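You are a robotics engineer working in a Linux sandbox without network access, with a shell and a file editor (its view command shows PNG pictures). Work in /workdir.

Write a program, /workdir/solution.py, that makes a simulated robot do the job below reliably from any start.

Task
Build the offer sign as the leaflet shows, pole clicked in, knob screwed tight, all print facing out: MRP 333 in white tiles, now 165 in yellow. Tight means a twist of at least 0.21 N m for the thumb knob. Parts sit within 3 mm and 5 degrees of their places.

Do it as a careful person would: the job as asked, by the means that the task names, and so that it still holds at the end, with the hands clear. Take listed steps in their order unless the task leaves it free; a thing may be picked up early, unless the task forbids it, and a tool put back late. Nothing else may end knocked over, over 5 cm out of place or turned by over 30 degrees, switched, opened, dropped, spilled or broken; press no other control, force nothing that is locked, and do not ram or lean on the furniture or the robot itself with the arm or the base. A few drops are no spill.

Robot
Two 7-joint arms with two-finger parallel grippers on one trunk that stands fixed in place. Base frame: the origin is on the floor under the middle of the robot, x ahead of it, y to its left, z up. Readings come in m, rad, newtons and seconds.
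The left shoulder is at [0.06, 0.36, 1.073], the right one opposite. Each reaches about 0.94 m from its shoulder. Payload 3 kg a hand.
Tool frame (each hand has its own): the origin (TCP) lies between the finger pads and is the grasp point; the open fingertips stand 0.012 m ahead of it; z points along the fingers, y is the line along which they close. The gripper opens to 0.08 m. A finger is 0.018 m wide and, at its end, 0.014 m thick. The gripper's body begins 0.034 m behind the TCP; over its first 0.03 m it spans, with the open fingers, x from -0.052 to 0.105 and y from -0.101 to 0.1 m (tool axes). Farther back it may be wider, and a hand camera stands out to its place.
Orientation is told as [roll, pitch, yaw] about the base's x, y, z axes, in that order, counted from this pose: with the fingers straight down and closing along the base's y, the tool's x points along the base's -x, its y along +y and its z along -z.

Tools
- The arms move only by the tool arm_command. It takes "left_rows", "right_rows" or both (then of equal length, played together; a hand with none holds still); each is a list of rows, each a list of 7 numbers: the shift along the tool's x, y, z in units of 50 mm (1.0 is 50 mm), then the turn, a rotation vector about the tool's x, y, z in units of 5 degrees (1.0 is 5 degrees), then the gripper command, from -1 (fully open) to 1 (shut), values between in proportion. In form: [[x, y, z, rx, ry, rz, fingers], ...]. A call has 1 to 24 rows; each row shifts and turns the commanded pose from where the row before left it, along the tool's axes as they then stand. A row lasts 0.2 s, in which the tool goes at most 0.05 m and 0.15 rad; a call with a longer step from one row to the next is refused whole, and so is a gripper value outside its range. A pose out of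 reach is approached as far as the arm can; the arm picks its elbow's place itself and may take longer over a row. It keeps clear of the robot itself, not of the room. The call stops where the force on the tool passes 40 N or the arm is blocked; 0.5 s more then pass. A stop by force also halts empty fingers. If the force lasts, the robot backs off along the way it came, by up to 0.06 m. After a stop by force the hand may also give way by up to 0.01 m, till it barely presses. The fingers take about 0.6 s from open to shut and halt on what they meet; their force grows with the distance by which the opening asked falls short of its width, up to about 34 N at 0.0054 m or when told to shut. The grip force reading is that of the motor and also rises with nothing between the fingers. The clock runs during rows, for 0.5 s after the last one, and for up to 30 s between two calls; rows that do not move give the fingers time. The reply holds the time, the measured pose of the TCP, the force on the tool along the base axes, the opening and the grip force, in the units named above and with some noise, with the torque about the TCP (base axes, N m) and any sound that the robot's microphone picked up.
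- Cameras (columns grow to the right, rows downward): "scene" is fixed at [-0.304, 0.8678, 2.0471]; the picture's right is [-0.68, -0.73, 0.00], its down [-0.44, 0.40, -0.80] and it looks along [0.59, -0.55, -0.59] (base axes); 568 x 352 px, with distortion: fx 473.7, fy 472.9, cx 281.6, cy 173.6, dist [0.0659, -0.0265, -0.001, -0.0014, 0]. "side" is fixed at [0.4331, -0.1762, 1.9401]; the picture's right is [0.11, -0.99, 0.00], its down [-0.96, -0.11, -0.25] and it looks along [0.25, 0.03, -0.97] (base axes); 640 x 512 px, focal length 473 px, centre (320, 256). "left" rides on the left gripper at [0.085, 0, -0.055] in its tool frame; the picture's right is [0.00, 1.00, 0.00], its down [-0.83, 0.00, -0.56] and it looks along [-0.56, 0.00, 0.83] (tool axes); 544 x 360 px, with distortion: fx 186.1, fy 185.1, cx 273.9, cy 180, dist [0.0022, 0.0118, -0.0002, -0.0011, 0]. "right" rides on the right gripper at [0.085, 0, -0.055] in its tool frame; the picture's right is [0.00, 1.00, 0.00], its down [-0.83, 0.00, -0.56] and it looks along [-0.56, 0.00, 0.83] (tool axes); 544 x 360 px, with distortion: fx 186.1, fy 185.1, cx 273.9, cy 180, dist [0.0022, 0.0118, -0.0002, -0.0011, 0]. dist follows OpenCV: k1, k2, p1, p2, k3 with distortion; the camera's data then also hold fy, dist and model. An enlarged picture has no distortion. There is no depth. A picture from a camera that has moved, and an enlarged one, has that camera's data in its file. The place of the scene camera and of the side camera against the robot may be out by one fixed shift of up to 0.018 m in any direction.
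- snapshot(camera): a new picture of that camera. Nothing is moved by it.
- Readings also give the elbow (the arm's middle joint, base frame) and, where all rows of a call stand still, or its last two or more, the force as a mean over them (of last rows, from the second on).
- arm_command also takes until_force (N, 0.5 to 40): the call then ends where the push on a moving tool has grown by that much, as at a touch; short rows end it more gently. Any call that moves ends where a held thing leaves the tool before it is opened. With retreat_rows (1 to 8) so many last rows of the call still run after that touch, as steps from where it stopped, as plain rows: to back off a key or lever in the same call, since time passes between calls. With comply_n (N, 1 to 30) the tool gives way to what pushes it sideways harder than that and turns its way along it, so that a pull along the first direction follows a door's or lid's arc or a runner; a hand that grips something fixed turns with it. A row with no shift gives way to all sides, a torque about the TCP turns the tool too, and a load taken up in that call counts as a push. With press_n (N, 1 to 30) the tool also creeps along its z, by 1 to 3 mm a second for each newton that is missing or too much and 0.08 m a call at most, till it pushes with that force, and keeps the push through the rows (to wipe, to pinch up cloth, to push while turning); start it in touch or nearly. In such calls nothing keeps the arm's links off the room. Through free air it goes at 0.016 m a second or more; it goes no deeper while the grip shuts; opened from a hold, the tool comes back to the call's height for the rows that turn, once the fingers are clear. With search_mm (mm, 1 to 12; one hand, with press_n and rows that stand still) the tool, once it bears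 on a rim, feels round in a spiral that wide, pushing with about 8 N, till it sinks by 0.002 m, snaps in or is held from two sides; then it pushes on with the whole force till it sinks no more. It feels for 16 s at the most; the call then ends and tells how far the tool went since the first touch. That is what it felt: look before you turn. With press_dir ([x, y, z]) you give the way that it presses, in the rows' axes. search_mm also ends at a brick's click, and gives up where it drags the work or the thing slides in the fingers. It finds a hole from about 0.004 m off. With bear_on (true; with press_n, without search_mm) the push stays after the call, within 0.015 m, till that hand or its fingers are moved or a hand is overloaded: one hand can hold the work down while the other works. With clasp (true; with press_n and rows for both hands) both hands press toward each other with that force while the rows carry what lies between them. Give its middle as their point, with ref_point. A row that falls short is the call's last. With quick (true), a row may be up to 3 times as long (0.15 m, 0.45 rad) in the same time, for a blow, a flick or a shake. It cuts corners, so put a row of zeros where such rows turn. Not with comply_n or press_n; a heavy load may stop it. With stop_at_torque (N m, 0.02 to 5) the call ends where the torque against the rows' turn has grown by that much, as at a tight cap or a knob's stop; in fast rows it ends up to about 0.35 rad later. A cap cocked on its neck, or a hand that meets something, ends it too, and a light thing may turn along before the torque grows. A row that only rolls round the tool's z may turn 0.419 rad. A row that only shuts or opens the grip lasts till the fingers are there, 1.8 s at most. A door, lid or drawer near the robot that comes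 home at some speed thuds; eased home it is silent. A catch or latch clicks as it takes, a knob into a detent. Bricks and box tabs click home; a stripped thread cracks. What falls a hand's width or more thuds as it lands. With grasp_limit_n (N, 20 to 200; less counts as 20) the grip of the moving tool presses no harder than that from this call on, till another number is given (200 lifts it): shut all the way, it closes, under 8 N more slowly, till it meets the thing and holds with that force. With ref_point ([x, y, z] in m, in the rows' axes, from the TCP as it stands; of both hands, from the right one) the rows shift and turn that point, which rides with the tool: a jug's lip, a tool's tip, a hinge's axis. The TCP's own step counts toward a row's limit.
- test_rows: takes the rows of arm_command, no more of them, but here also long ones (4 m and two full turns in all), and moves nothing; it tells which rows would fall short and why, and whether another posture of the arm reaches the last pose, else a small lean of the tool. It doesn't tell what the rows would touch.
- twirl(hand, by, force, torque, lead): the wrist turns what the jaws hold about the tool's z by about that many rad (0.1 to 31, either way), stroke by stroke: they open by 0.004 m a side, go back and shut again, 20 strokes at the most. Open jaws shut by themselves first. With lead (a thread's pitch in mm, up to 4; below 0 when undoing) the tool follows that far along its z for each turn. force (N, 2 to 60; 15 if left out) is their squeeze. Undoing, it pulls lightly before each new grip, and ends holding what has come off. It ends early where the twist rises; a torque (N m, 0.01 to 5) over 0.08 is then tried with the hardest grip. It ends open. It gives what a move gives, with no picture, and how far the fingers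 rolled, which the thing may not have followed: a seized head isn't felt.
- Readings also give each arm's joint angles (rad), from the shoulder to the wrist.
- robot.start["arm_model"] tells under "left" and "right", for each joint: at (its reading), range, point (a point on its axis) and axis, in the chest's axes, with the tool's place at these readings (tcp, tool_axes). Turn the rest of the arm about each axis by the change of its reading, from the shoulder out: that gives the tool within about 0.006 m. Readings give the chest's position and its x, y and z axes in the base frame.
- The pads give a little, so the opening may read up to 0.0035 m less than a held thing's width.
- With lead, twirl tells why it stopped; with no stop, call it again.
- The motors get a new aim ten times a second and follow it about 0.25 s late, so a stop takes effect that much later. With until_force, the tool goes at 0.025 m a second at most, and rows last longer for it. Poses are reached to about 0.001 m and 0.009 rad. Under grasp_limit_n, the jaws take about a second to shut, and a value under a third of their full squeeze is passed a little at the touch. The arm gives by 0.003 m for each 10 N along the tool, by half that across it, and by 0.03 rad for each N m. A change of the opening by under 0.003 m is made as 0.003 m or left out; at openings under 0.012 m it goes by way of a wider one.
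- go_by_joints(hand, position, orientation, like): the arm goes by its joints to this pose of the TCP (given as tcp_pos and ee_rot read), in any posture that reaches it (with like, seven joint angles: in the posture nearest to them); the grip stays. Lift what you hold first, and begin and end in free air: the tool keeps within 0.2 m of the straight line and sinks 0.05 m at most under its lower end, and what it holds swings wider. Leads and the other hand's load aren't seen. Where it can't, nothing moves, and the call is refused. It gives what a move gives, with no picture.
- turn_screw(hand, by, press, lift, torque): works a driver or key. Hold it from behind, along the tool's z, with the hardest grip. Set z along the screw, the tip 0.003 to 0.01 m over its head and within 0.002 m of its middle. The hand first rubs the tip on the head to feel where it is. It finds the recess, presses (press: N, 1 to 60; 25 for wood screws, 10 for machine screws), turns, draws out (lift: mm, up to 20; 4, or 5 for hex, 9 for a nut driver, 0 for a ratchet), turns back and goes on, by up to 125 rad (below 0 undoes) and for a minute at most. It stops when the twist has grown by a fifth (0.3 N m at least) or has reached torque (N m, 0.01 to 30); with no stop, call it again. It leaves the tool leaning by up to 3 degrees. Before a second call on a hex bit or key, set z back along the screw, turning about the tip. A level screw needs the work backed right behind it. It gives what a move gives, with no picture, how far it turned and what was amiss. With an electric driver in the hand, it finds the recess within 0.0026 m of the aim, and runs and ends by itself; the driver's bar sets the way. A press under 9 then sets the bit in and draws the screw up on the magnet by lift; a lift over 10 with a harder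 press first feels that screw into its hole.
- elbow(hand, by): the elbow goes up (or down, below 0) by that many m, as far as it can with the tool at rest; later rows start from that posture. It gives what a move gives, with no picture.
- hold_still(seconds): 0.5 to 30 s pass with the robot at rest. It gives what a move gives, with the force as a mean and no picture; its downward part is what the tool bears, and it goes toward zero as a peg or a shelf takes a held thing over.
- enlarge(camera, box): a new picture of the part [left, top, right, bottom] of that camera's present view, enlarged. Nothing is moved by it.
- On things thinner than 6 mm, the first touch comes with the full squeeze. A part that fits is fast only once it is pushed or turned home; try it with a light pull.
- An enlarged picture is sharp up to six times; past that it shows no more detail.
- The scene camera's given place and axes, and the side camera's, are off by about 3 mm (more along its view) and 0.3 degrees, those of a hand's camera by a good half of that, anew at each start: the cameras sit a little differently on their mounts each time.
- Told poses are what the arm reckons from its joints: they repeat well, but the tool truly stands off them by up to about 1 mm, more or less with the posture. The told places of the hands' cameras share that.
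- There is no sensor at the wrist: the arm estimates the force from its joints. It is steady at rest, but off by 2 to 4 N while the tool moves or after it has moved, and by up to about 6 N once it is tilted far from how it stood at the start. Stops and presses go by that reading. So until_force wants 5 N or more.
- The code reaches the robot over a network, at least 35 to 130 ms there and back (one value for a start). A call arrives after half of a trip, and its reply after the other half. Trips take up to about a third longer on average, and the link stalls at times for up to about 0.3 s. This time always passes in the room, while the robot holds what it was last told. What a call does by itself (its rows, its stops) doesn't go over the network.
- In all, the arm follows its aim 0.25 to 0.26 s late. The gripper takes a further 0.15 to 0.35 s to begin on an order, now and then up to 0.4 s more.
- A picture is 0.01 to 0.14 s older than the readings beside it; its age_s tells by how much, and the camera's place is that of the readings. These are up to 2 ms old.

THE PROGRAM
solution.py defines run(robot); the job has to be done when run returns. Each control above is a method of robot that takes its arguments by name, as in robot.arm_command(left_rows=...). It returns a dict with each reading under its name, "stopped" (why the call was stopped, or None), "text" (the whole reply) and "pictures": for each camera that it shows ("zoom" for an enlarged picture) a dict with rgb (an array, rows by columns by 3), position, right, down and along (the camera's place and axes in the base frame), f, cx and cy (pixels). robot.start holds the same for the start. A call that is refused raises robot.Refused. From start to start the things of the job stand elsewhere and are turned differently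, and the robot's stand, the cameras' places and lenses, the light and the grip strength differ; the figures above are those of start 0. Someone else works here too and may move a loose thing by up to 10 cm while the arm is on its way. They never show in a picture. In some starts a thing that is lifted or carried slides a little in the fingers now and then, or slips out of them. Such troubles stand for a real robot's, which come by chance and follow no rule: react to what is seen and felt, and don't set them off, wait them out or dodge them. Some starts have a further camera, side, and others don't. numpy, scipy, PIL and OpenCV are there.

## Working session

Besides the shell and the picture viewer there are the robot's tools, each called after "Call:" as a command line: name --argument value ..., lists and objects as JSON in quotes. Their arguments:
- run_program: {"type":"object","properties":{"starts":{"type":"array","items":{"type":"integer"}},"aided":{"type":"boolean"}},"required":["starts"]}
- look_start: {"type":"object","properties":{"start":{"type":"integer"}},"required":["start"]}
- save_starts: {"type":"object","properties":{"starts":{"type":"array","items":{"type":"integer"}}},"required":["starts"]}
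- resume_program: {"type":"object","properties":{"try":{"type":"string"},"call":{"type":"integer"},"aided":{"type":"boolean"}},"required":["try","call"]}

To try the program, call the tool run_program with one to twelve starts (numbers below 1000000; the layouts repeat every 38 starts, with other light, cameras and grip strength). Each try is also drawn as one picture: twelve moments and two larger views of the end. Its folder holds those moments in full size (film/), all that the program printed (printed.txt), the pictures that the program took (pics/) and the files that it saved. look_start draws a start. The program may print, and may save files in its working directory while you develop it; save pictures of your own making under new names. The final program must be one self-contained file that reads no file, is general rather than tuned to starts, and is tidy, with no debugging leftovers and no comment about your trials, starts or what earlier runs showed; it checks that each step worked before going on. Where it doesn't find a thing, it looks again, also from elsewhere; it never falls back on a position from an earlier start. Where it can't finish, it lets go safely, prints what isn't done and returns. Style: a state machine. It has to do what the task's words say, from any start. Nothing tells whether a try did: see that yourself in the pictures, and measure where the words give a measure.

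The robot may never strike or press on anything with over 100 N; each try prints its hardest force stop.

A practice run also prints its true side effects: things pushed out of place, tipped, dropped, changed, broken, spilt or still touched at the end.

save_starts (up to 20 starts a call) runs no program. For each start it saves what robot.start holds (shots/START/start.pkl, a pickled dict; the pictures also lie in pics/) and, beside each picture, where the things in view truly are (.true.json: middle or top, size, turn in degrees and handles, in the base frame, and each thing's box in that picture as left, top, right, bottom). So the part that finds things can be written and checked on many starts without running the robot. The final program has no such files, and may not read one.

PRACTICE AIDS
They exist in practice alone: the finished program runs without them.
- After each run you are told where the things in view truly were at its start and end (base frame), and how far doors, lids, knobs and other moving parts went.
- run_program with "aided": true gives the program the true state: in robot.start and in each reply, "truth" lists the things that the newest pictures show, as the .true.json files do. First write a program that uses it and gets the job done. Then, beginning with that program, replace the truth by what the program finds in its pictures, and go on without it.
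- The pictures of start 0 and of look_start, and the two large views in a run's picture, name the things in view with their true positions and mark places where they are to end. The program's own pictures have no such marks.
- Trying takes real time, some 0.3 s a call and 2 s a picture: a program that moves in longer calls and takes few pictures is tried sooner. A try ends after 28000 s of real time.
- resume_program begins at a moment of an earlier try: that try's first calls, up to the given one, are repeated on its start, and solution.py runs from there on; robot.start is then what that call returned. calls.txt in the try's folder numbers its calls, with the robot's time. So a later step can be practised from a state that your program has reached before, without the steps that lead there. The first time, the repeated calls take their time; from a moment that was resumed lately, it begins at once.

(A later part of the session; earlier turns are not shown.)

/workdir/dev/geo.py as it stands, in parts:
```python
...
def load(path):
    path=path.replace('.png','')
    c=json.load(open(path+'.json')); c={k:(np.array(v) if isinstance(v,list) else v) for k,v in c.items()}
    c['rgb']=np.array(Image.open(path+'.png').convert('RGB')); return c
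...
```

Call:
run_program --starts '[268]' --aided true

```text
start 268: the program ran to its end; ended at 1036 s after 582 calls; force stops 0; side effects: none; picture: runs/052_start268/film.png
truly, at the start (base frame, m): sign foot middle [0.764, 0.04, 0.9], turned -75.0 degrees; sign frame middle [0.814, -0.203, 0.944], turned -90.0 degrees; name plate middle [0.695, -0.155, 0.906], turned -90.0 degrees; offer disc middle [0.715, -0.265, 0.929], turned -90.0 degrees; white number three tile middle [0.702, 0.449, 0.905], turned -90.0 degrees; white number three tile middle [0.702, 0.335, 0.905], turned -90.0 degrees; white number three tile middle [0.702, 0.221, 0.905], turned -90.0 degrees; yellow number one tile middle [0.758, 0.335, 0.914], turned -90.0 degrees; yellow number six tile middle [0.758, 0.221, 0.914], turned -90.0 degrees; yellow number five tile middle [0.758, 0.449, 0.914], turned -90.0 degrees; sign pole middle [0.85, -0.343, 0.974], turned -90.0 degrees; thumb knob middle [0.882, -0.422, 0.888], turned 46.0 degrees; sign parts holder middle [0.77, -0.225, 0.895], turned -90.0 degrees; white number two tile middle [0.702, 0.278, 0.905], turned -90.0 degrees; white number eight tile middle [0.702, 0.392, 0.905], turned -90.0 degrees; yellow number eight tile middle [0.758, 0.278, 0.914], turned -90.0 degrees
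truly, at the end (base frame, m): sign foot middle [0.699, 0.041, 0.9], turned -75.0 degrees; sign frame middle [0.709, 0.044, 1.003], turned -75.0 degrees; name plate middle [0.709, 0.089, 1.071], turned -75.0 degrees; offer disc middle [0.737, -0.017, 1.094], turned -75.0 degrees; white number three tile middle [0.698, 0.035, 1.028], turned -75.0 degrees; white number three tile middle [0.708, -0.001, 1.028], turned -75.0 degrees; white number three tile middle [0.717, -0.038, 1.028], turned -75.0 degrees; yellow number one tile middle [0.669, 0.052, 0.977], turned -75.0 degrees; yellow number six tile middle [0.681, 0.006, 0.977], turned -75.0 degrees; yellow number five tile middle [0.693, -0.04, 0.977], turned -75.0 degrees; sign pole middle [0.74, 0.051, 0.979], turned -75.0 degrees; thumb knob middle [0.74, 0.051, 1.073], turned 58.0 degrees; white number eight tile middle [0.703, 0.392, 0.905], turned -90.0 degrees
truly, parts that move: spray bottle trigger turns from 0 (shut) to 20 (open) degrees: -0 at the start, -0 to -0 on the way, -0 at the end
Setback: the left arm was stopped: stopped in row 7 (left hand): the held thing left the tool; the commanded pose is now the measured one.
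The sign is built.
```

```bash
cd /workdir && sed -n 545,588p runs/051_start268/calls.txt | tr '\n' ';'; echo; ls runs/051_start268/pics | tail -8; cat > solution.py <<'EOF'
import numpy as np
def run(robot):
    s=robot.start
    print(s['text'])
    r=robot.hold_still(seconds=0.5)
    print(r['text'])
EOF
```

```text
545 1150.2 s arm_command;546 1150.2 s enlarge;547 1151.0 s arm_command;548 1153.2 s arm_command;549 1154.4 s arm_command;550 1155.8 s arm_command;551 1159.7 s arm_command;552 1160.9 s arm_command;553 1164.3 s arm_command;554 1165.4 s arm_command;555 1165.4 s enlarge;556 1166.6 s arm_command;557 1167.4 s arm_command;558 1168.1 s arm_command;559 1169.1 s arm_command;560 1169.9 s arm_command;561 1170.6 s arm_command;562 1171.8 s arm_command;563 1173.7 s arm_command;564 1175.0 s arm_command;565 1175.8 s arm_command;566 1181.5 s arm_command;567 1184.7 s arm_command;568 1185.5 s arm_command;569 1185.5 s enlarge;570 1187.8 s arm_command;571 1187.8 s enlarge;572 1188.7 s arm_command;573 1189.4 s arm_command;574 1190.2 s arm_command;575 1190.9 s arm_command;576 1191.7 s arm_command;577 1193.8 s arm_command;578 1195.0 s arm_command;579 1196.4 s arm_command;580 1200.9 s arm_command;581 1203.3 s arm_command;582 1204.5 s arm_command;583 1205.3 s arm_command;584 1206.0 s arm_command;585 1207.1 s hold_still;586 1208.1 s hold_still;587 1210.0 s arm_command;588 1210.8 s arm_command;
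593_zoom.json
593_zoom.png
602_zoom.json
602_zoom.png
616_zoom.json
616_zoom.png
618_zoom.json
618_zoom.png
```

Call:
resume_program --try "051_start268" --call 589

```text
start 268: the program ran to its end; ended at 1213 s after 1 calls; force stops 0; side effects: sg white0 is still touched; picture: runs/053_start268/film.png
truly, at the start (base frame, m): sign foot middle [0.764, 0.04, 0.9], turned -75.0 degrees; sign frame middle [0.814, -0.203, 0.944], turned -90.0 degrees; name plate middle [0.695, -0.155, 0.906], turned -90.0 degrees; offer disc middle [0.715, -0.265, 0.929], turned -90.0 degrees; white number three tile middle [0.702, 0.449, 0.905], turned -90.0 degrees; white number three tile middle [0.702, 0.335, 0.905], turned -90.0 degrees; white number three tile middle [0.702, 0.221, 0.905], turned -90.0 degrees; yellow number one tile middle [0.758, 0.335, 0.914], turned -90.0 degrees; yellow number six tile middle [0.758, 0.221, 0.914], turned -90.0 degrees; yellow number five tile middle [0.758, 0.449, 0.914], turned -90.0 degrees; sign pole middle [0.85, -0.343, 0.974], turned -90.0 degrees; thumb knob middle [0.882, -0.422, 0.888], turned 46.0 degrees; sign parts holder middle [0.77, -0.225, 0.895], turned -90.0 degrees; white number two tile middle [0.702, 0.278, 0.905], turned -90.0 degrees; white number eight tile middle [0.702, 0.392, 0.905], turned -90.0 degrees; yellow number eight tile middle [0.758, 0.278, 0.914], turned -90.0 degrees
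truly, at the end (base frame, m): sign foot middle [0.697, 0.038, 0.9], turned -75.0 degrees; sign frame middle [0.707, 0.041, 1.003], turned -75.0 degrees; name plate middle [0.695, -0.155, 0.906], turned -90.0 degrees; offer disc middle [0.715, -0.265, 0.929], turned -90.0 degrees; white number three tile middle [0.7, 0.455, 0.946], turned 89.0 degrees; white number three tile middle [0.703, 0.335, 0.905], turned -90.0 degrees; white number three tile middle [0.702, 0.221, 0.905], turned -90.0 degrees; yellow number one tile middle [0.667, 0.05, 0.977], turned -75.0 degrees; yellow number six tile middle [0.679, 0.003, 0.977], turned -75.0 degrees; yellow number five tile middle [0.692, -0.043, 0.977], turned -75.0 degrees; sign pole middle [0.738, 0.049, 0.979], turned -75.0 degrees; thumb knob middle [0.738, 0.049, 1.073], turned 72.0 degrees; white number eight tile middle [0.702, 0.392, 0.905], turned -90.0 degrees; yellow number seven tile middle [0.758, 0.392, 0.914], turned -90.0 degrees; number tile holder middle [0.73, 0.335, 0.887], turned -90.0 degrees; white number two tile middle [0.703, 0.278, 0.905], turned -90.0 degrees
truly, parts that move: spray bottle trigger turns from 0 (shut) to 20 (open) degrees: -0 at the start, -0 to -0 on the way, -0 at the end
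time: 1211.5
left_tcp_pos: [0.6875, 0.455, 0.9582]
left_ee_rot: [0.108, -0.963, -0.106]
left_wrist_force: [-0.1, 1.4, -3.3]
left_torque: [0.24, -0.3, -0.09]
left_finger_gap: 0.029
left_grip_force: 24.9
left_joint angles: [-0.721, 0.466, 0.578, 2.372, 0.012, -0.578, -0.382]
left_elbow: [0.2428, 0.46, 1.3241]
left hand out of reach, approached as far as the arm can: row 1 (row 1: joint 6 at its end (1 is at the shoulder); short by 0.012 m and 0.087 rad)
right_tcp_pos: [0.3805, -0.4995, 1.1596]
right_ee_rot: [-0.004, 0.0, -0.001]
right_wrist_force: [0.0, -2.0, -1.7]
right_torque: [0.14, 0.09, -0.13]
right_finger_gap: 0.0363
right_grip_force: 0.1
right_joint angles: [-0.639, -0.682, 0.182, 2.464, 0.113, 1.351, -0.522]
right_elbow: [-0.0401, -0.2669, 1.369]
left joints allow a turn about the tool's z of: [3.491, -2.443]
chest position: [-0.0, -0.0001, 1.0731]
chest axes: [[1.0, 0.0, 0.0], [0.0, 1.0, 0.0], [0.0, 0.0, 1.0]]
time: 1212.6
left_tcp_pos: [0.6875, 0.455, 0.9582]
left_ee_rot: [0.11, -0.963, -0.106]
left_wrist_force: [-0.2, 1.6, -3.3]
left_mean force: [-0.22, 1.54, -3.22]
left_torque: [0.23, -0.3, -0.11]
left_finger_gap: 0.029
left_grip_force: 24.8
left_joint angles: [-0.721, 0.464, 0.578, 2.374, 0.01, -0.578, -0.382]
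left_elbow: [0.2428, 0.46, 1.3241]
right_tcp_pos: [0.3805, -0.4995, 1.1597]
right_ee_rot: [-0.004, 0.0, -0.001]
right_wrist_force: [0.0, -2.0, -1.6]
right_mean force: [-0.05, -1.98, -1.64]
right_torque: [0.13, 0.12, -0.16]
right_finger_gap: 0.0363
right_grip_force: 0.0
right_joint angles: [-0.639, -0.682, 0.182, 2.464, 0.113, 1.351, -0.522]
right_elbow: [-0.0401, -0.2669, 1.369]
chest position: [-0.0, -0.0001, 1.0731]
chest axes: [[1.0, 0.0, 0.0], [0.0, 1.0, 0.0], [0.0, 0.0, 1.0]]
```

```bash
cd /workdir && cp final_051.py solution.py; cat src/67_plans.py; python3 - <<'EOF'
import pickle
d=pickle.load(open('/workdir/shots/2/start.pkl','rb'))
print(d['arm_model']['left']['range'])
EOF
```

```text
# ---------------------------------------------------------------------------
# Plans: which arm moves a part with which grip, and where it stops on the way.
# ---------------------------------------------------------------------------

MOST_LEAN, MOST_CANT, MOST_CHECKS = 61 * DEG, 0.12, 2500

# offset: the part's end pose in the axes of the seat's base.  With no seat the part is just laid on the table.
Move = namedtuple("Move", "cost arm part grip seat offset")


def strain(arm, poses, rise, least_spare=10 * MM, most_cant=MOST_CANT):
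    """How hard it is for the arm to stand at each pose and to rise from it; infinite where it cannot."""
    lean, cant, twist = np.arccos(np.clip(-poses[..., 2, 2], -1, 1)), abs(poses[..., 2, 1]), abs(arm.twist(poses))
    spare = np.minimum(arm.spare_reach(poses), arm.spare_reach(shift(z=rise) @ poses))
    cost = 12 * np.maximum(0.04 - spare, 0) + np.maximum(twist - TWIST_RANGE + 0.3, 0) + 0.02 * twist + 0.3 * lean + cant
    for failed in arm.failures:
        there = np.linalg.norm(poses[..., :3, 3] - failed[:3, 3], axis=-1) < 0.02
        cost = cost + 0.6 * (there & (np.sum(poses[..., :3, :3] * failed[:3, :3], axis=(-1, -2)) > 1 + 2 * math.cos(8 * DEG)))
    return np.where((lean < MOST_LEAN) & (cant < most_cant) & (spare > least_spare) & (twist < TWIST_RANGE), cost, np.inf)


def clear_of_table(world, poses):
    """A quick test for many poses: whether the hand stays above the table or in front of it."""
    local = invert(world.station.pose) @ poses
    back, height = (local[..., axis, :3] @ HAND.corners.T + local[..., axis, 3:] for axis in (1, 2))
    return ((height > 0) | (back < TABLE_FRONT * MM)).all(axis=-1)


def roomy(world, arm, pose, opening, *but):
    """Whether the hand has room at this pose, and on its way there from above."""
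    return all(world.room(arm, drawn_back(pose, length), opening, *but) > 0.4 * MM for length in (0, 0.012, 0.025))


class Relay:
    """The ways to bring a part into one of the goals, at once or from stop to stop.

    Its tables hold the cost of taking the part and of putting it down, by place, arm, grip and spin.
    Place 0 is where the part is.  Whether the hand has room is checked only along the cheapest way."""

    def __init__(self, world, part, stops, goals, grips):
        self.world, self.part, self.seats = world, part, [None, *stops, *goals]
        self.ends = np.array([seat in goals for seat in self.seats])
        holder = part.base if part.base in world.arms else None
        self.grips = [holder.grip._replace(pose=invert(part.offset), cost=0.0), *grips] if holder else grips
        self.spins = np.array(spins_of(part.shape))
        self.places = np.array([part.pose, *(seat.goal(seat.offsets[0]) for seat in self.seats[1:])])
        self.tools = self.places[:, None, None] @ self.spins @ np.array([each.pose for each in self.grips])[:, None]
        cants = np.array([[0.35 if holder and each is self.grips[0] else MOST_CANT] for each in self.grips])
        put = np.stack([strain(arm, self.tools, goals[0].entry + 0.012, most_cant=cants) for arm in world.arms], axis=1)
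        take = put.copy()
        take[0] = [strain(arm, self.tools[0], part.lift, 4 * MM, 0.6) for arm in world.arms]
        take += 1 + np.array([each.cost for each in self.grips])[:, None]
        put[0] = take[self.ends] = np.inf
        for place, (tools, seat) in enumerate(zip(self.tools, self.seats)):
            sunk = ~clear_of_table(world, tools)
            take[place][:, sunk] = put[place][:, sunk] = np.inf
            if seat and seat.entry:
                put[place][:, [each.short > seat.entry for each in self.grips]] = np.inf
        self.tables, self.checked = {"take": take, "put": put}, set()
        if holder:
            in_hand = (0, world.arms.index(holder), 0, 0)
            take[0], take[in_hand] = np.inf, 0.0
            self.checked.add(("take", in_hand))

    def cheapest(self):
        """The cost of the cheapest way, and its entries in the tables."""
        take, put = self.tables["take"], self.tables["put"]
        takes, puts = take.min(axis=3), put.min(axis=3)
        ahead, before = np.where(self.ends, 0.0, np.inf), None
        while not np.array_equal(ahead, before):
            onward = puts + ahead[:, None, None]
            totals = takes + onward.min(axis=0)
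            ahead, before = np.minimum(ahead, totals.min(axis=(1, 2))), ahead
        place, entries = 0, []
        while 0 < ahead[place] < np.inf:
            hand = np.unravel_index(totals[place].argmin(), totals[place].shape)
            entries.append(("take", (place, *hand, take[place][hand].argmin())))
            place = onward[(slice(None), *hand)].argmin()
            entries.append(("put", (place, *hand, put[place][hand].argmin())))
        return ahead[0], entries

    def has_room(self, kind, index):
        place, arm, number, spin = index
        each = self.grips[number]
        short = 0.0 if kind == "take" else each.short if self.seats[place].entry else 2 * MM
        tool = drawn_back(raised(self.tools[place, number, spin], short), each.feel / 2 * (place == 0))
        with self.world.supposing():
            self.part.attach(None, raised(self.places[place], short))
            return roomy(self.world, self.world.arms[arm], tool, each.opening if kind == "take" else each.width + RELEASE)

    def first_move(self):
        for _ in range(MOST_CHECKS):
            cost, entries = self.cheapest()
            if not entries:
                break
            unchecked = [entry for entry in (entries[0], *entries[:0:-1]) if entry not in self.checked]
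            if not unchecked:
                (_, arm, number, taken), (place, _, _, put) = entries[0][1], entries[1][1]
                each, seat = self.grips[number], self.seats[place]
                return Move(cost, self.world.arms[arm], self.part, each._replace(pose=self.spins[taken] @ each.pose),
                            seat, seat.offsets[0] @ self.spins[put] @ invert(self.spins[taken]))
            kind, index = unchecked[0]
            self.checked.add((kind, index))
            if not self.has_room(kind, index):
                self.tables[kind][index] = np.inf
        return None


def store_stops(world, part):
    """The free places in the holders in which a part can wait to be taken anew."""
    shape, stands = part.shape, [((0, 0, 0), 0)]
    base, places = {WHITE_TILE: (world.rack, RACK_WHITE + RACK_YELLOW), YELLOW_TILE: (world.rack, RACK_YELLOW),
                    PLATE: (world.holder, [HOLDER_PLATE]), DISC: (world.holder, [HOLDER_DISC, HOLDER_PLATE]),
                    POLE: (world.holder, [HOLDER_POLE])}.get(shape, (None, []))
    if shape is PLATE:
        stands += [((55, 0, 22.5), 90), ((-55, 0, 22.5), -90)]
    seats = [Seat(base, shape, at(place) @ turn(EZ, spin) @ turn(EY, roll * DEG) @ invert(at(tip)),
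                  SOCKET_DEPTH if shape is POLE else SLOT_DEPTH, tip)
             for place, (tip, roll), spin in product(places, stands, (0, math.pi) if shape in CARDS else (0,))]
    return [seat for seat in seats if world.clear_for(part, seat.goal(seat.offsets[0]), base)]


def free_spots(world, part):
    """The freest spots of the table: one for each arm, and one for both."""
    others = world.bodies(part, world.station)
    spots = world.table_spots(np.arange(-0.3, 0.9, 0.04), (-0.055, -0.015, 0.025))
    gaps = np.array([clearance([(KNOB, shift(*spot))], others, part.shape.size + 0.05) for spot in spots])
    spans = [np.linalg.norm(spots - arm.shoulder, axis=1) for arm in world.arms]
    return spots[list({np.argmax(gaps - 0.25 * span) for span in (*spans, np.maximum(*spans) * 2)})]


def off_the_edge(world, shape, pose):
    """The pose, moved back as far as need be for the shape to lie well within the table's edge."""
    front = carry(invert(world.station.pose) @ pose, shape.corners)[:, 1].min()
    return nudged(pose, world.station.pose[:3, 1] * max(TABLE_FRONT * MM + 0.015 - front, 0))


def table_stops(world, part):
    """Ways to lay a part down on the table."""
    rests = ways_to_rest(part.shape, part.shape is KNOB or part.shape is FRAME and tilt_of(part.pose) > 45 * DEG)
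    poses = [off_the_edge(world, part.shape, shift(*spot) @ rest) for spot in free_spots(world, part) for rest in rests]
    return [world.bare_place(part.shape, pose) for pose in poses if world.clear_for(part, raised(pose, 6 * MM))]


def next_move(world, parts, seat, makeshift=True):
    """The move that brings one of the parts into the seat, or to a stop on the way there, or None."""
    usual = GRIPS[seat.shape]
    stages = [(usual, []), (usual, [table_stops if seat.shape is KNOB else store_stops])]
    if makeshift:
        stages.append((usual + MAKESHIFTS[seat.shape], [store_stops, table_stops]))
    for grips, kinds in stages:
        moves = [Relay(world, part, [stop for kind in kinds for stop in kind(world, part)], [seat], grips).first_move()
                 for part in parts]
        if any(moves):
            return min(filter(None, moves), key=lambda move: move.cost)
    return None


def clearing_move(world, parts, plan):
    """A move that sets the frame, the disc or the plate aside, if the plan for the parts works without it; or None."""
    loose = [thing for thing in (world.frame, world.disc, world.plate) if thing not in parts and thing.root is not world.foot]
    hindering = []
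    for group in [*combinations(loose, 1), *combinations(loose, 2)]:
        with world.supposing():
            for thing in group:
                thing.attach(None, None)
            if not set(group) & set(hindering) and plan():
                hindering += group
    for thing in hindering:
        stops = table_stops(world, thing)
        move = stops and Relay(world, thing, [], stops, GRIPS[thing.shape] + MAKESHIFTS[thing.shape]).first_move()
        if move:
            return move
    return next(filter(None, (fishing_move(world, thing) for thing in hindering)), None)


def rough_grips(part, chance):
    """Random tool poses whose pads have all of the part between them in one of its directions, give or take a turn.

    Also gives the openings that they need, and how poor their hold is."""
    shape = part.shape
    low, high = shape.corners.min(axis=0), shape.corners.max(axis=0)
    body = chance.uniform(low, high, (600, 3))
    body = np.vstack([body[shape.depth(np.eye(4), body) < 0], shape.points[thinned(np.arange(len(shape.points)), 300)]])
    angles = np.c_[chance.choice(ALL_ROUND, 4000) + chance.normal(0, 3, 4000), chance.uniform(-1, 1, (4000, 2)) * (32, 52)]
    tools = np.tile(DOWN, (4000, 1, 1))
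    tools[:, :3, :3] = Rotation.from_euler("ZXY", angles, degrees=True).as_matrix() @ DOWN[:3, :3]
    axes = part.pose[:3, :3].T @ tools[:, :3, :3]
    points = chance.choice(shape.points, 4000) - (axes @ chance.uniform((-5, 0, -2), (5, 0, 8), (4000, 3))[..., None])[..., 0] * MM
    local = (body - points[:, None]) @ axes
    between = (abs(local[..., 0]) < 7.5 * MM) & (abs(local[..., 2] - 2 * MM) < 7.5 * MM)
    nearest = abs(axes[..., 1]).argmax(axis=1)
    (first, last), (start, end) = ((values.min(axis=1, where=between, initial=1), values.max(axis=1, where=between, initial=-1))
                                   for values in (local[..., 1], body.T[nearest]))
    tools[:, :3, 3] = carry(part.pose, points + axes[..., 1] * (first + last)[:, None] / 2)
    skews, openings = np.arccos(abs(axes[..., 1]).max(axis=1)), last - first + chance.uniform(4, 12, 4000) * MM
    good = (skews < 35 * DEG) & (end - start > 0.85 * (high - low)[nearest]) & (openings < FULL_OPENING)
    return tools[good], openings[good], skews[good] + len(body) / 100 / between[good].sum(axis=1)


def squared(offset):
    """A part's pose in the tool's axes, once the pads have turned its nearest axis onto the line on which they close."""
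    axis = max(np.vstack([offset[:3, :3].T, -offset[:3, :3].T]), key=lambda each: each[1])
    return turn(unit(np.cross(axis, EY)), math.acos(min(axis[1], 1.0))) @ offset


def fishing_move(world, part, seed=0):
    """A move that gets hold of a part anyhow, so that it can be laid down in the open; or None."""
    chance = np.random.default_rng(seed)
    tools, openings, costs = (np.concatenate(column) for column in zip(*(rough_grips(part, chance) for _ in range(12))))
    fingers = finger_shape(2).points[finger_shape(2).points[:, 2] > -0.03]
    fingers = fingers[thinned(np.arange(len(fingers)), 120)]
    points = (fingers + np.sign(fingers * EY) * (openings[:, None, None] / 2 - MM)) @ np.swapaxes(tools[:, :3, :3], 1, 2)
    points += tools[:, None, :3, 3]
    gaps = np.min([shape.depth(place, points).min(axis=1) for shape, place in world.bodies()
                   if shape.nearest(place, [part.middle], 0.2) < part.shape.size + 0.06], axis=0)
    costs += np.where((gaps > 0) & clear_of_table(world, tools), np.maximum(1 - gaps / (3 * MM), 0), np.inf)
    costs = costs + [strain(arm, tools, part.lift, 4 * MM, 0.6) for arm in world.arms]
    for side, number in zip(*np.unravel_index(np.argsort(costs, axis=None)[:MOST_CHECKS], costs.shape)):
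        arm, tool, opening = world.arms[side], tools[number], openings[number]
        if costs[side, number] < np.inf and roomy(world, arm, tool, opening) and all(
                world.room(arm, tool, gap, part) > 0 for gap in np.arange(opening - 0.012, 0, -0.012)):
            each = Grip(invert(part.pose) @ tool, opening - 4 * MM, opening, MAKESHIFT, 0.0, 2 * MM)
            return Move(costs[side, number], arm, part, each, None, None)
    return None


def laying_stand(world, arm):
    """The arm's pose with its load just above a roomy spot of the table: the frame upright, any other part flat."""
    part, stands = world.load_of(arm), []
    others = world.bodies(part, world.station)
    for spot, yaw, lean in product(free_spots(world, part), ALL_ROUND, range(-45, 46, 15)):
        pose = turn(EZ, yaw * DEG) @ turn(EY, lean * DEG) @ DOWN @ part.offset
        heights = carry(pose, part.shape.corners)[:, 2]
        pose = nudged(pose, spot + 0.022 * EZ - np.append(carry(pose, part.shape.middle)[:2], heights.min()))
        pose = off_the_edge(world, part.shape, pose)
        cost = 3 * tilt_of(pose) if part.shape is FRAME else 12 * np.ptp(heights)
        cost -= 20 * clearance([(part.shape, pose)], others, 0.05)
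        pose = pose @ invert(part.offset)
        stands.append((cost + strain(arm, pose, 0.02) + arm.length(arm.pose, pose), pose))
    for cost, pose in sorted(stands, key=lambda stand: stand[0]):
        if cost < math.inf and world.room(arm, raised(pose, -0.012), min(arm.gap + RELEASE, FULL_OPENING)) > 3 * MM:
            return pose
    raise NoWay(f"there is no room to lay the {part.name} down")


def twirl_stand(arms, knob):
    """The arm that best turns a knob whose seat is at this pose, and its upright pose for that."""
    pose = shift(*knob[:3, 3]) @ at((0, 0, KNOB_LOOSE + KNOB_GRASP)) @ DOWN
    arm = max(arms, key=lambda arm: arm.spare_reach(pose))
    return arm, nudged(pose, rotation=-arm.twist(pose) * EZ)


def pressing_stand(world, card):
    """An arm, and its pose with the shut fingertips on the top of a card."""
    top, stands = carry(card.pose, (0, 0, card.shape.corners[:, 2].max())), []
    for arm, each in product(world.arms, GRIPS[card.shape]):
        pose = card.pose @ each.pose
        tips = carry(pose, finger_shape(0).corners)
        pose = nudged(pose, top - tips[tips[:, 2] < tips[:, 2].min() + 0.3 * MM].mean(axis=0))
        stands.append((strain(arm, pose, 0.02, 4 * MM) + distance(arm.pose, pose) + angle_between(arm.pose, pose), arm, pose))
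    for cost, arm, pose in sorted(stands, key=lambda stand: stand[0]):
        if cost < math.inf and roomy(world, arm, pose, 0.0, card):
            return arm, pose
    raise NoWay(f"no hand can press the {card.name} home")


def foot_pulls(world):
    """The free level shifts of the foot after which a hand can turn the knob, the best first."""
    foot, pulls = world.foot, []
    others = world.bodies(world.station, *world.family(foot))
    for pull in product(np.arange(0, -0.13, -0.008), (0, 0.02, -0.02), [0.0]):
        way = [(FOOT, nudged(foot.pose, np.array(pull) * share)) for share in (0.25, 0.5, 0.75, 1)]
        end, length = way[-1][1], float(np.linalg.norm(pull))
        overhang = max(TABLE_FRONT * MM - carry(invert(world.station.pose) @ end, FOOT.corners)[:, 1].min(), 0)
        if not length or overhang < 0.02 and clearance(way, others, 0.01) > 0.007:
            knob = end @ at(POLE_IN_FOOT) @ at(FRAME_ON_POLE) @ at(KNOB_ON_FRAME)
            bother = 13 * length + 0.2 * bool(length) + 4 * abs(pull[1]) + 30 * overhang
            pulls.append((float(strain(*twirl_stand(world.arms, knob), 0.006)) + bother, pull))
    return [np.array(pull) for cost, pull in sorted(pulls) if cost < math.inf]
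[[-2.86234, 2.86234], [-1.72788, 1.72788], [-2.86234, 2.86234], [0.10472, 3.03687], [-2.86234, 2.86234], [-0.57596, 3.12414], [-3.64774, 2.07694]]
```

```bash
cd /workdir && sed -n '/^class World/,$p' src/60_world.py; cat dev/fk.py
```

```text
class World:
    def __init__(self, arms):
        self.arms, self.chance = arms, np.random.default_rng(0)
        self.station, self.rack = Thing("station", STATION), Thing("tile rack", RACK)
        self.holder, self.foot = Thing("parts holder", HOLDER), Thing("foot", FOOT)
        self.pole, self.frame, self.knob = Thing("pole", POLE), Thing("frame", FRAME), Thing("knob", KNOB)
        self.plate, self.disc = Thing("name plate", PLATE), Thing("disc", DISC)
        self.tiles = [Thing("white tile", WHITE_TILE) for _ in RACK_WHITE]
        self.tiles += [Thing("yellow tile", YELLOW_TILE) for _ in RACK_YELLOW]
        self.things = [self.station, self.rack, self.holder, self.foot, self.pole, self.frame, self.knob,
                       self.plate, self.disc, *self.tiles]
        stored = [(tile, self.rack, place) for tile, place in zip(self.tiles, RACK_WHITE + RACK_YELLOW)]
        stored += [(self.plate, self.holder, HOLDER_PLATE), (self.disc, self.holder, HOLDER_DISC),
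                   (self.pole, self.holder, HOLDER_POLE)]
        for part, base, place in stored:
            part.attach(base, at(place), Seat(base, part.shape, at(place), SOCKET_DEPTH if part is self.pole else SLOT_DEPTH))

    def bare_place(self, shape, pose):
        """A place on the table, as a seat."""
        return Seat(self.station, shape, invert(self.station.pose) @ pose, 0.0)

    def clear_for(self, part, pose, *but):
        """Whether a part at this pose would stand clear of the other things."""
        return clearance([(part.shape, pose)], self.bodies(part, *but), 5 * MM) == 5 * MM

    def set_in(self, part, seat, offset):
        if seat.base is self.station:
            part.attach(None, seat.goal(offset))
            part.fallen = True
        else:
            part.attach(seat.base, seat.offsets[0] if part is self.pole else offset, seat)

    def true_up(self):
        """Takes each part to sit true in its seat.  The foot follows what was last seen of the frame on it."""
        if self.frame.root is self.foot:
            place = carry(self.frame.pose, np.array(KNOB_ON_FRAME) * MM)
            self.foot.pose = standing((*place[:2], self.foot.pose[2, 3]), heading_of(self.frame.pose))
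        for thing in self.things:
            if thing.seat:
                thing.offset = thing.seat.nearest(thing.offset)

    @contextmanager
    def supposing(self):
        """Undoes, on leaving, all that was changed in the world."""
        saved = [dict(vars(thing)) for thing in self.things]
        try:
            yield
        finally:
            for thing, state in zip(self.things, saved):
                vars(thing).update(state)

    def occupant(self, seat):
        return next((thing for thing in self.things if thing.seat is seat), None)

    def load_of(self, arm):
        return next((thing for thing in self.things if thing.base is arm), None)

    def other(self, arm):
        return next(other for other in self.arms if other is not arm)

    def family(self, root):
        return [thing for thing in self.things if thing.root is root]

    def whole(self, root):
        """The shape of a thing together with all that sits in it."""
        shape = Shape()
        for thing in self.family(root):
            pose, link = np.eye(4), thing
            while link is not root:
                pose, link = link.offset @ pose, link.base
            shape.add(thing.shape, pose)
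        return shape

    def bodies(self, *but):
        return [thing.body for thing in self.things if thing.known and thing not in but]

    def table_spots(self, rights, backs):
        """Points of the table top, given in m to the right of and behind the middle of the station."""
        return carry(self.station.pose, [(right, back, 0.0) for right, back in product(rights, backs)])

    def arm_bodies(self, arm, pose, opening, *but):
        load = self.load_of(arm)
        bodies = [(finger_shape(round(opening / MM)), pose), (HAND, pose)]
        return bodies + ([(load.shape, pose @ load.offset)] if load and load not in but else [])

    def lowest(self, arm, pose):
        return min(carry(place, shape.corners)[:, 2].min() for shape, place in self.arm_bodies(arm, pose, arm.gap))

    def room(self, arm, pose, opening, *but, most=SAFE_GAP):
        """The least clearance of the arm and its load at a pose, as far as it is under most."""
        obstacles = self.bodies(self.load_of(arm), *but)
        forearm = arm.forearm(pose)
        least = min([shape.nearest(place, forearm, most + FOREARM_RADIUS) - FOREARM_RADIUS
                     for shape, place in obstacles], default=most)
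        return clearance(self.arm_bodies(arm, pose, opening, *but), obstacles, least)

    def leeway(self, arm, pose, opening, most=SAFE_GAP):
        """Like room, but the other arm counts too, and has to be given a wider berth."""
        other = self.other(arm)
        hands = self.arm_bodies(arm, pose, opening), self.arm_bodies(other, other.pose, other.gap)
        forearms = arm.forearm(pose), other.forearm(other.pose)
        apart = min(ARM_GAP, np.linalg.norm(forearms[0][:, None] - forearms[1], axis=2).min() - 2 * FOREARM_RADIUS)
        for hand, forearm in zip(hands, forearms[::-1]):
            for shape, place in hand:
                apart = shape.nearest(place, forearm, apart + FOREARM_RADIUS) - FOREARM_RADIUS
        return min(self.room(arm, pose, opening, most=most), clearance(*hands, apart) + most - ARM_GAP)

    def risk(self, points):
        """How bad it would be if a part fell from each of these points.

        From higher up it scatters wider, and it is lost beyond the table's edge, out of reach, or under the sign."""
        _, back, height = np.moveaxis(carry(invert(self.station.pose), points), -1, 0)
        losses = [(1.0, back - TABLE_FRONT * MM), (0.7, 0.22 - back)]
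        if self.frame.root is self.foot:
            losses.append((0.4, np.linalg.norm((points - self.foot.middle)[..., :2], axis=-1) - 0.05))
        return height + sum(odds * (1 - np.tanh(margin / (0.015 + 0.6 * height))) / 2 for odds, margin in losses)

    def route(self, arm, goal):
        """The poses by which the arm gets to the goal without touching anything."""
        way = self.load_of(arm) and Passage(self, arm, goal, LOAD_GAP).careful_way()
        passage = Passage(self, arm, goal, SAFE_GAP)
        return way or passage.plain_way() or passage.explored_way()


class Passage:
    """The ways from an arm's pose to a goal that keep a gap to all things, or less of it near their ends."""

    def __init__(self, world, arm, goal, gap):
        self.world, self.arm, self.start, self.goal, self.gap = world, arm, arm.aim, goal, gap
        self.opening, self.known = max(arm.opening, arm.gap), {}
        self.ends = [(pose, world.leeway(arm, pose, self.opening, gap)) for pose in (arm.aim, goal)]
        self.least_spare = min(0.006, arm.spare_reach(arm.aim), arm.spare_reach(goal)) - MM

    def free(self, pose):
        need = min(self.gap, *(room + 0.2 * distance(pose, end) for end, room in self.ends)) - 2 * MM
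        return self.arm.spare_reach(pose) > self.least_spare and self.world.leeway(self.arm, pose, self.opening, self.gap) >= need

    def blocked(self, first, second):
        """A share of the straight way between two poses at which it is not free; 0 if there is none."""
        key = first.tobytes() + second.tobytes()
            count = math.ceil(self.arm.length(first, second) / 0.016 + 1e-9)
            shares = [step / count for step in sorted(range(1, count + 1), key=lambda step: -(step & -step))]
            self.known[key] = next((share for share in shares if not self.free(*self.arm.path(first, second, [share]))), 0)

    def detours(self):
        """The stopping places of some usual ways, the plainest first."""
        arm, ends = self.arm, (self.start, self.goal)
        yield []
        top = max(end[2, 3] for end in ends)
        for back, rise in product((0.0, 0.07, 0.15), (0.0, 0.04, 0.08, 0.13, 0.19)):
            vias = [arm.within_reach(nudged(end, (-back, 0, top + rise - end[2, 3]))) for end in ends]
            yield [via for via, end in zip(vias, ends) if distance(via, end) > 4 * MM]
            if rise and arm.length(*vias) > 0.15:
                halfway = arm.path(*vias, [0.5])[0]
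                yield [vias[0], arm.within_reach(nudged(halfway, (-0.12, 0, 0.03))), vias[1]]

    def plain_way(self):
        for vias in self.detours():
            legs = list(zip([self.start, *vias], [*vias, self.goal]))
            if not any(self.blocked(*leg) for leg in (legs[0], *legs[:0:-1])):
                return [*vias, self.goal]
        return None

    def random_stops(self, count):
        """Free poses round the straight way, between its two ends, and at what share of the way each is turned."""
        arm, chance = self.arm, np.random.default_rng(0)
        shares = np.clip(chance.uniform(-0.25, 1.25, count), 0, 1)
        low, high = sorted((self.start[2, 3], self.goal[2, 3]))
        moves = chance.normal(0, (0.025, 0.008, 0), (count, 3)) * chance.integers(3, size=(count, 1))
        heights = chance.uniform(low - 0.02, high + 0.08, count)
        stops = [(arm.within_reach(nudged(pose, move + (height - pose[2, 3]) * EZ), 0.008), share)
                 for pose, move, height, share in zip(arm.path(self.start, self.goal, shares), moves, heights, shares)]
        return map(np.array, zip((self.start, 0), *(stop for stop in stops if self.free(stop[0])), (self.goal, 1)))

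    def careful_way(self):
        """The way on which a fall of the load would do the least harm, or None.

        Legs are checked only along the cheapest way.  One that is blocked takes those that pass close by with it."""
        load, (poses, shares) = self.world.load_of(self.arm), self.random_stops(300)
        middles = (poses @ load.offset @ shift(*load.shape.middle))[:, :3, 3]
        places = np.c_[middles, 0.1 * self.arm.turning(self.start, self.goal) * shares]
        legs = places - places[:, None]
        lengths = np.linalg.norm(legs, axis=2) + 1e-6
        risks = [self.world.risk(middles[:, None] + legs[..., :3] * share) for share in (0.1, 0.37, 0.63, 0.9)]
        costs = (np.maximum(lengths, 3 * abs(legs[..., 3])) + 0.04) * np.mean(risks, axis=0)
        for _ in range(MOST_LEGS):
            way = cheapest_path(costs)
            leg = next((leg for leg in zip(way, way[1:]) if self.blocked(*poses[list(leg)])), None)
            if not leg:
                return list(poses[way[1:]])
            block = places[leg[0]] + legs[leg] * self.blocked(*poses[list(leg)])
            along = np.clip(np.einsum("ik,ijk->ij", block - places, legs) / lengths ** 2, 0, 1)
            misses = np.linalg.norm((places - block)[:, None] + legs * along[..., None], axis=2)
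            costs[misses < min(0.012, 0.3 * np.linalg.norm(places[[0, -1]] - block, axis=1).min())] = costs[leg] = np.inf
        return None

    def explored_way(self):
        """Grows random branches from both ends until two of them meet, and then leaves out what it can."""
        arm, chance, trees = self.arm, np.random.default_rng(0), ([[self.start]], [[self.goal]])
        for side in (0, 1) * 250:
            branch, other = (tree[chance.integers(len(tree))] for tree in (trees[side], trees[1 - side]))
            step = chance.uniform(0.02, 0.12)
            pose = arm.path(branch[-1], other[-1], [chance.uniform(-step, 4 * step) * chance.integers(2)])[0]
            pose = arm.within_reach(nudged(pose, chance.normal((-0.2, 0, 0.3), 0.6) * step), 0.008)
            if not self.blocked(branch[-1], pose):
                trees[side].append(branch + [pose])
                other = min(trees[1 - side], key=lambda each: arm.length(each[-1], pose))
                if not self.blocked(pose, other[-1]):
                    way = (branch + [pose] + other[::-1])[::1 - 2 * side]
                    for via in way[1:-1]:
                        index = next(index for index, each in enumerate(way) if each is via)
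                        if not self.blocked(way[index - 1], way[index + 1]):
                            del way[index]
                    return way[1:]
        raise NoWay(f"the {arm.side} arm has no free way")


def cheapest_path(costs):
    """The cheapest path from the first to the last row of a table of costs; empty if there is none."""
    before, path = dijkstra(costs, indices=0, return_predecessors=True)[1], [len(costs) - 1]
    while path[0] > 0:
        path.insert(0, before[path[0]])
    return [] if path[0] else path
exec(open('/workdir/dev/core.py').read())
def fk(model,q,chest):
    P=np.array(model['point'])+chest; A=np.array(model['axis']); T=np.eye(4); pts=[]; axs=[]
    for p,a,at_,qi in zip(P,A,model['at'],q):
        pts.append(carry(T,p)); axs.append(T[:3,:3]@a); T=T@shift(*p)@turn(a,qi-at_)@shift(*-p)
    tool=shift(*(np.array(model['tcp'])+chest)); tool[:3,:3]=np.array(model['tool_axes']).T
    return np.array(pts),np.array(axs),T@tool
if __name__=='__main__':
    np.set_printoptions(precision=3)
    d=pickle.load(open('shots/19/start.pkl','rb')); R=type('R',(),{'start':d})
    for side,q in(('right',[-0.11,1.17,0.2,0.87,-0.55,0.45,-2.66]),('right',[0.84,0.48,-0.92,1.66,0.74,1.23,-1.78]),('left',[0.37,-0.03,0.06,2.33,-0.5,0.43,0.83]),('right',[0.49,0.27,-0.28,1.77,-0.02,0.78,0.24])):
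        arm=Arm(R,side); p,a,T=fk(d['arm_model'][side],q,np.array(d['chest position']))
        print('tcp',T[:3,3],'z',T[:3,2],'\n elbow',p[3],'bend',p[5],'axis6',a[5],'fore',a[4]); print(' model',arm.forearm(T)[:2].ravel())
        roll=carry(T,(0,0,-WRIST_LENGTH)); out=roll-arm.shoulder
        for i in range(4):
            side_=unit(np.cross(out,T[:3,2])); bend=roll-WRIST_OFFSET*np.cross(T[:3,2],side_)
            span=min(np.linalg.norm(bend-arm.shoulder),UPPER_ARM+FOREARM-1e-4); o=unit(bend-arm.shoulder); along=(UPPER_ARM**2-FOREARM**2+span**2)/(2*span)
            elbow=arm.shoulder+o*along+unit(EZ-o*o[2])*math.sqrt(max(UPPER_ARM**2-along**2,0))
            f=unit(bend-elbow); up=unit(EZ-f*f[2]); out=f*math.cos(.2116)-up*math.sin(.2116)
            print('  it',i,'elbow',elbow,'bend',bend,'axis6',side_,'fore',out)
```

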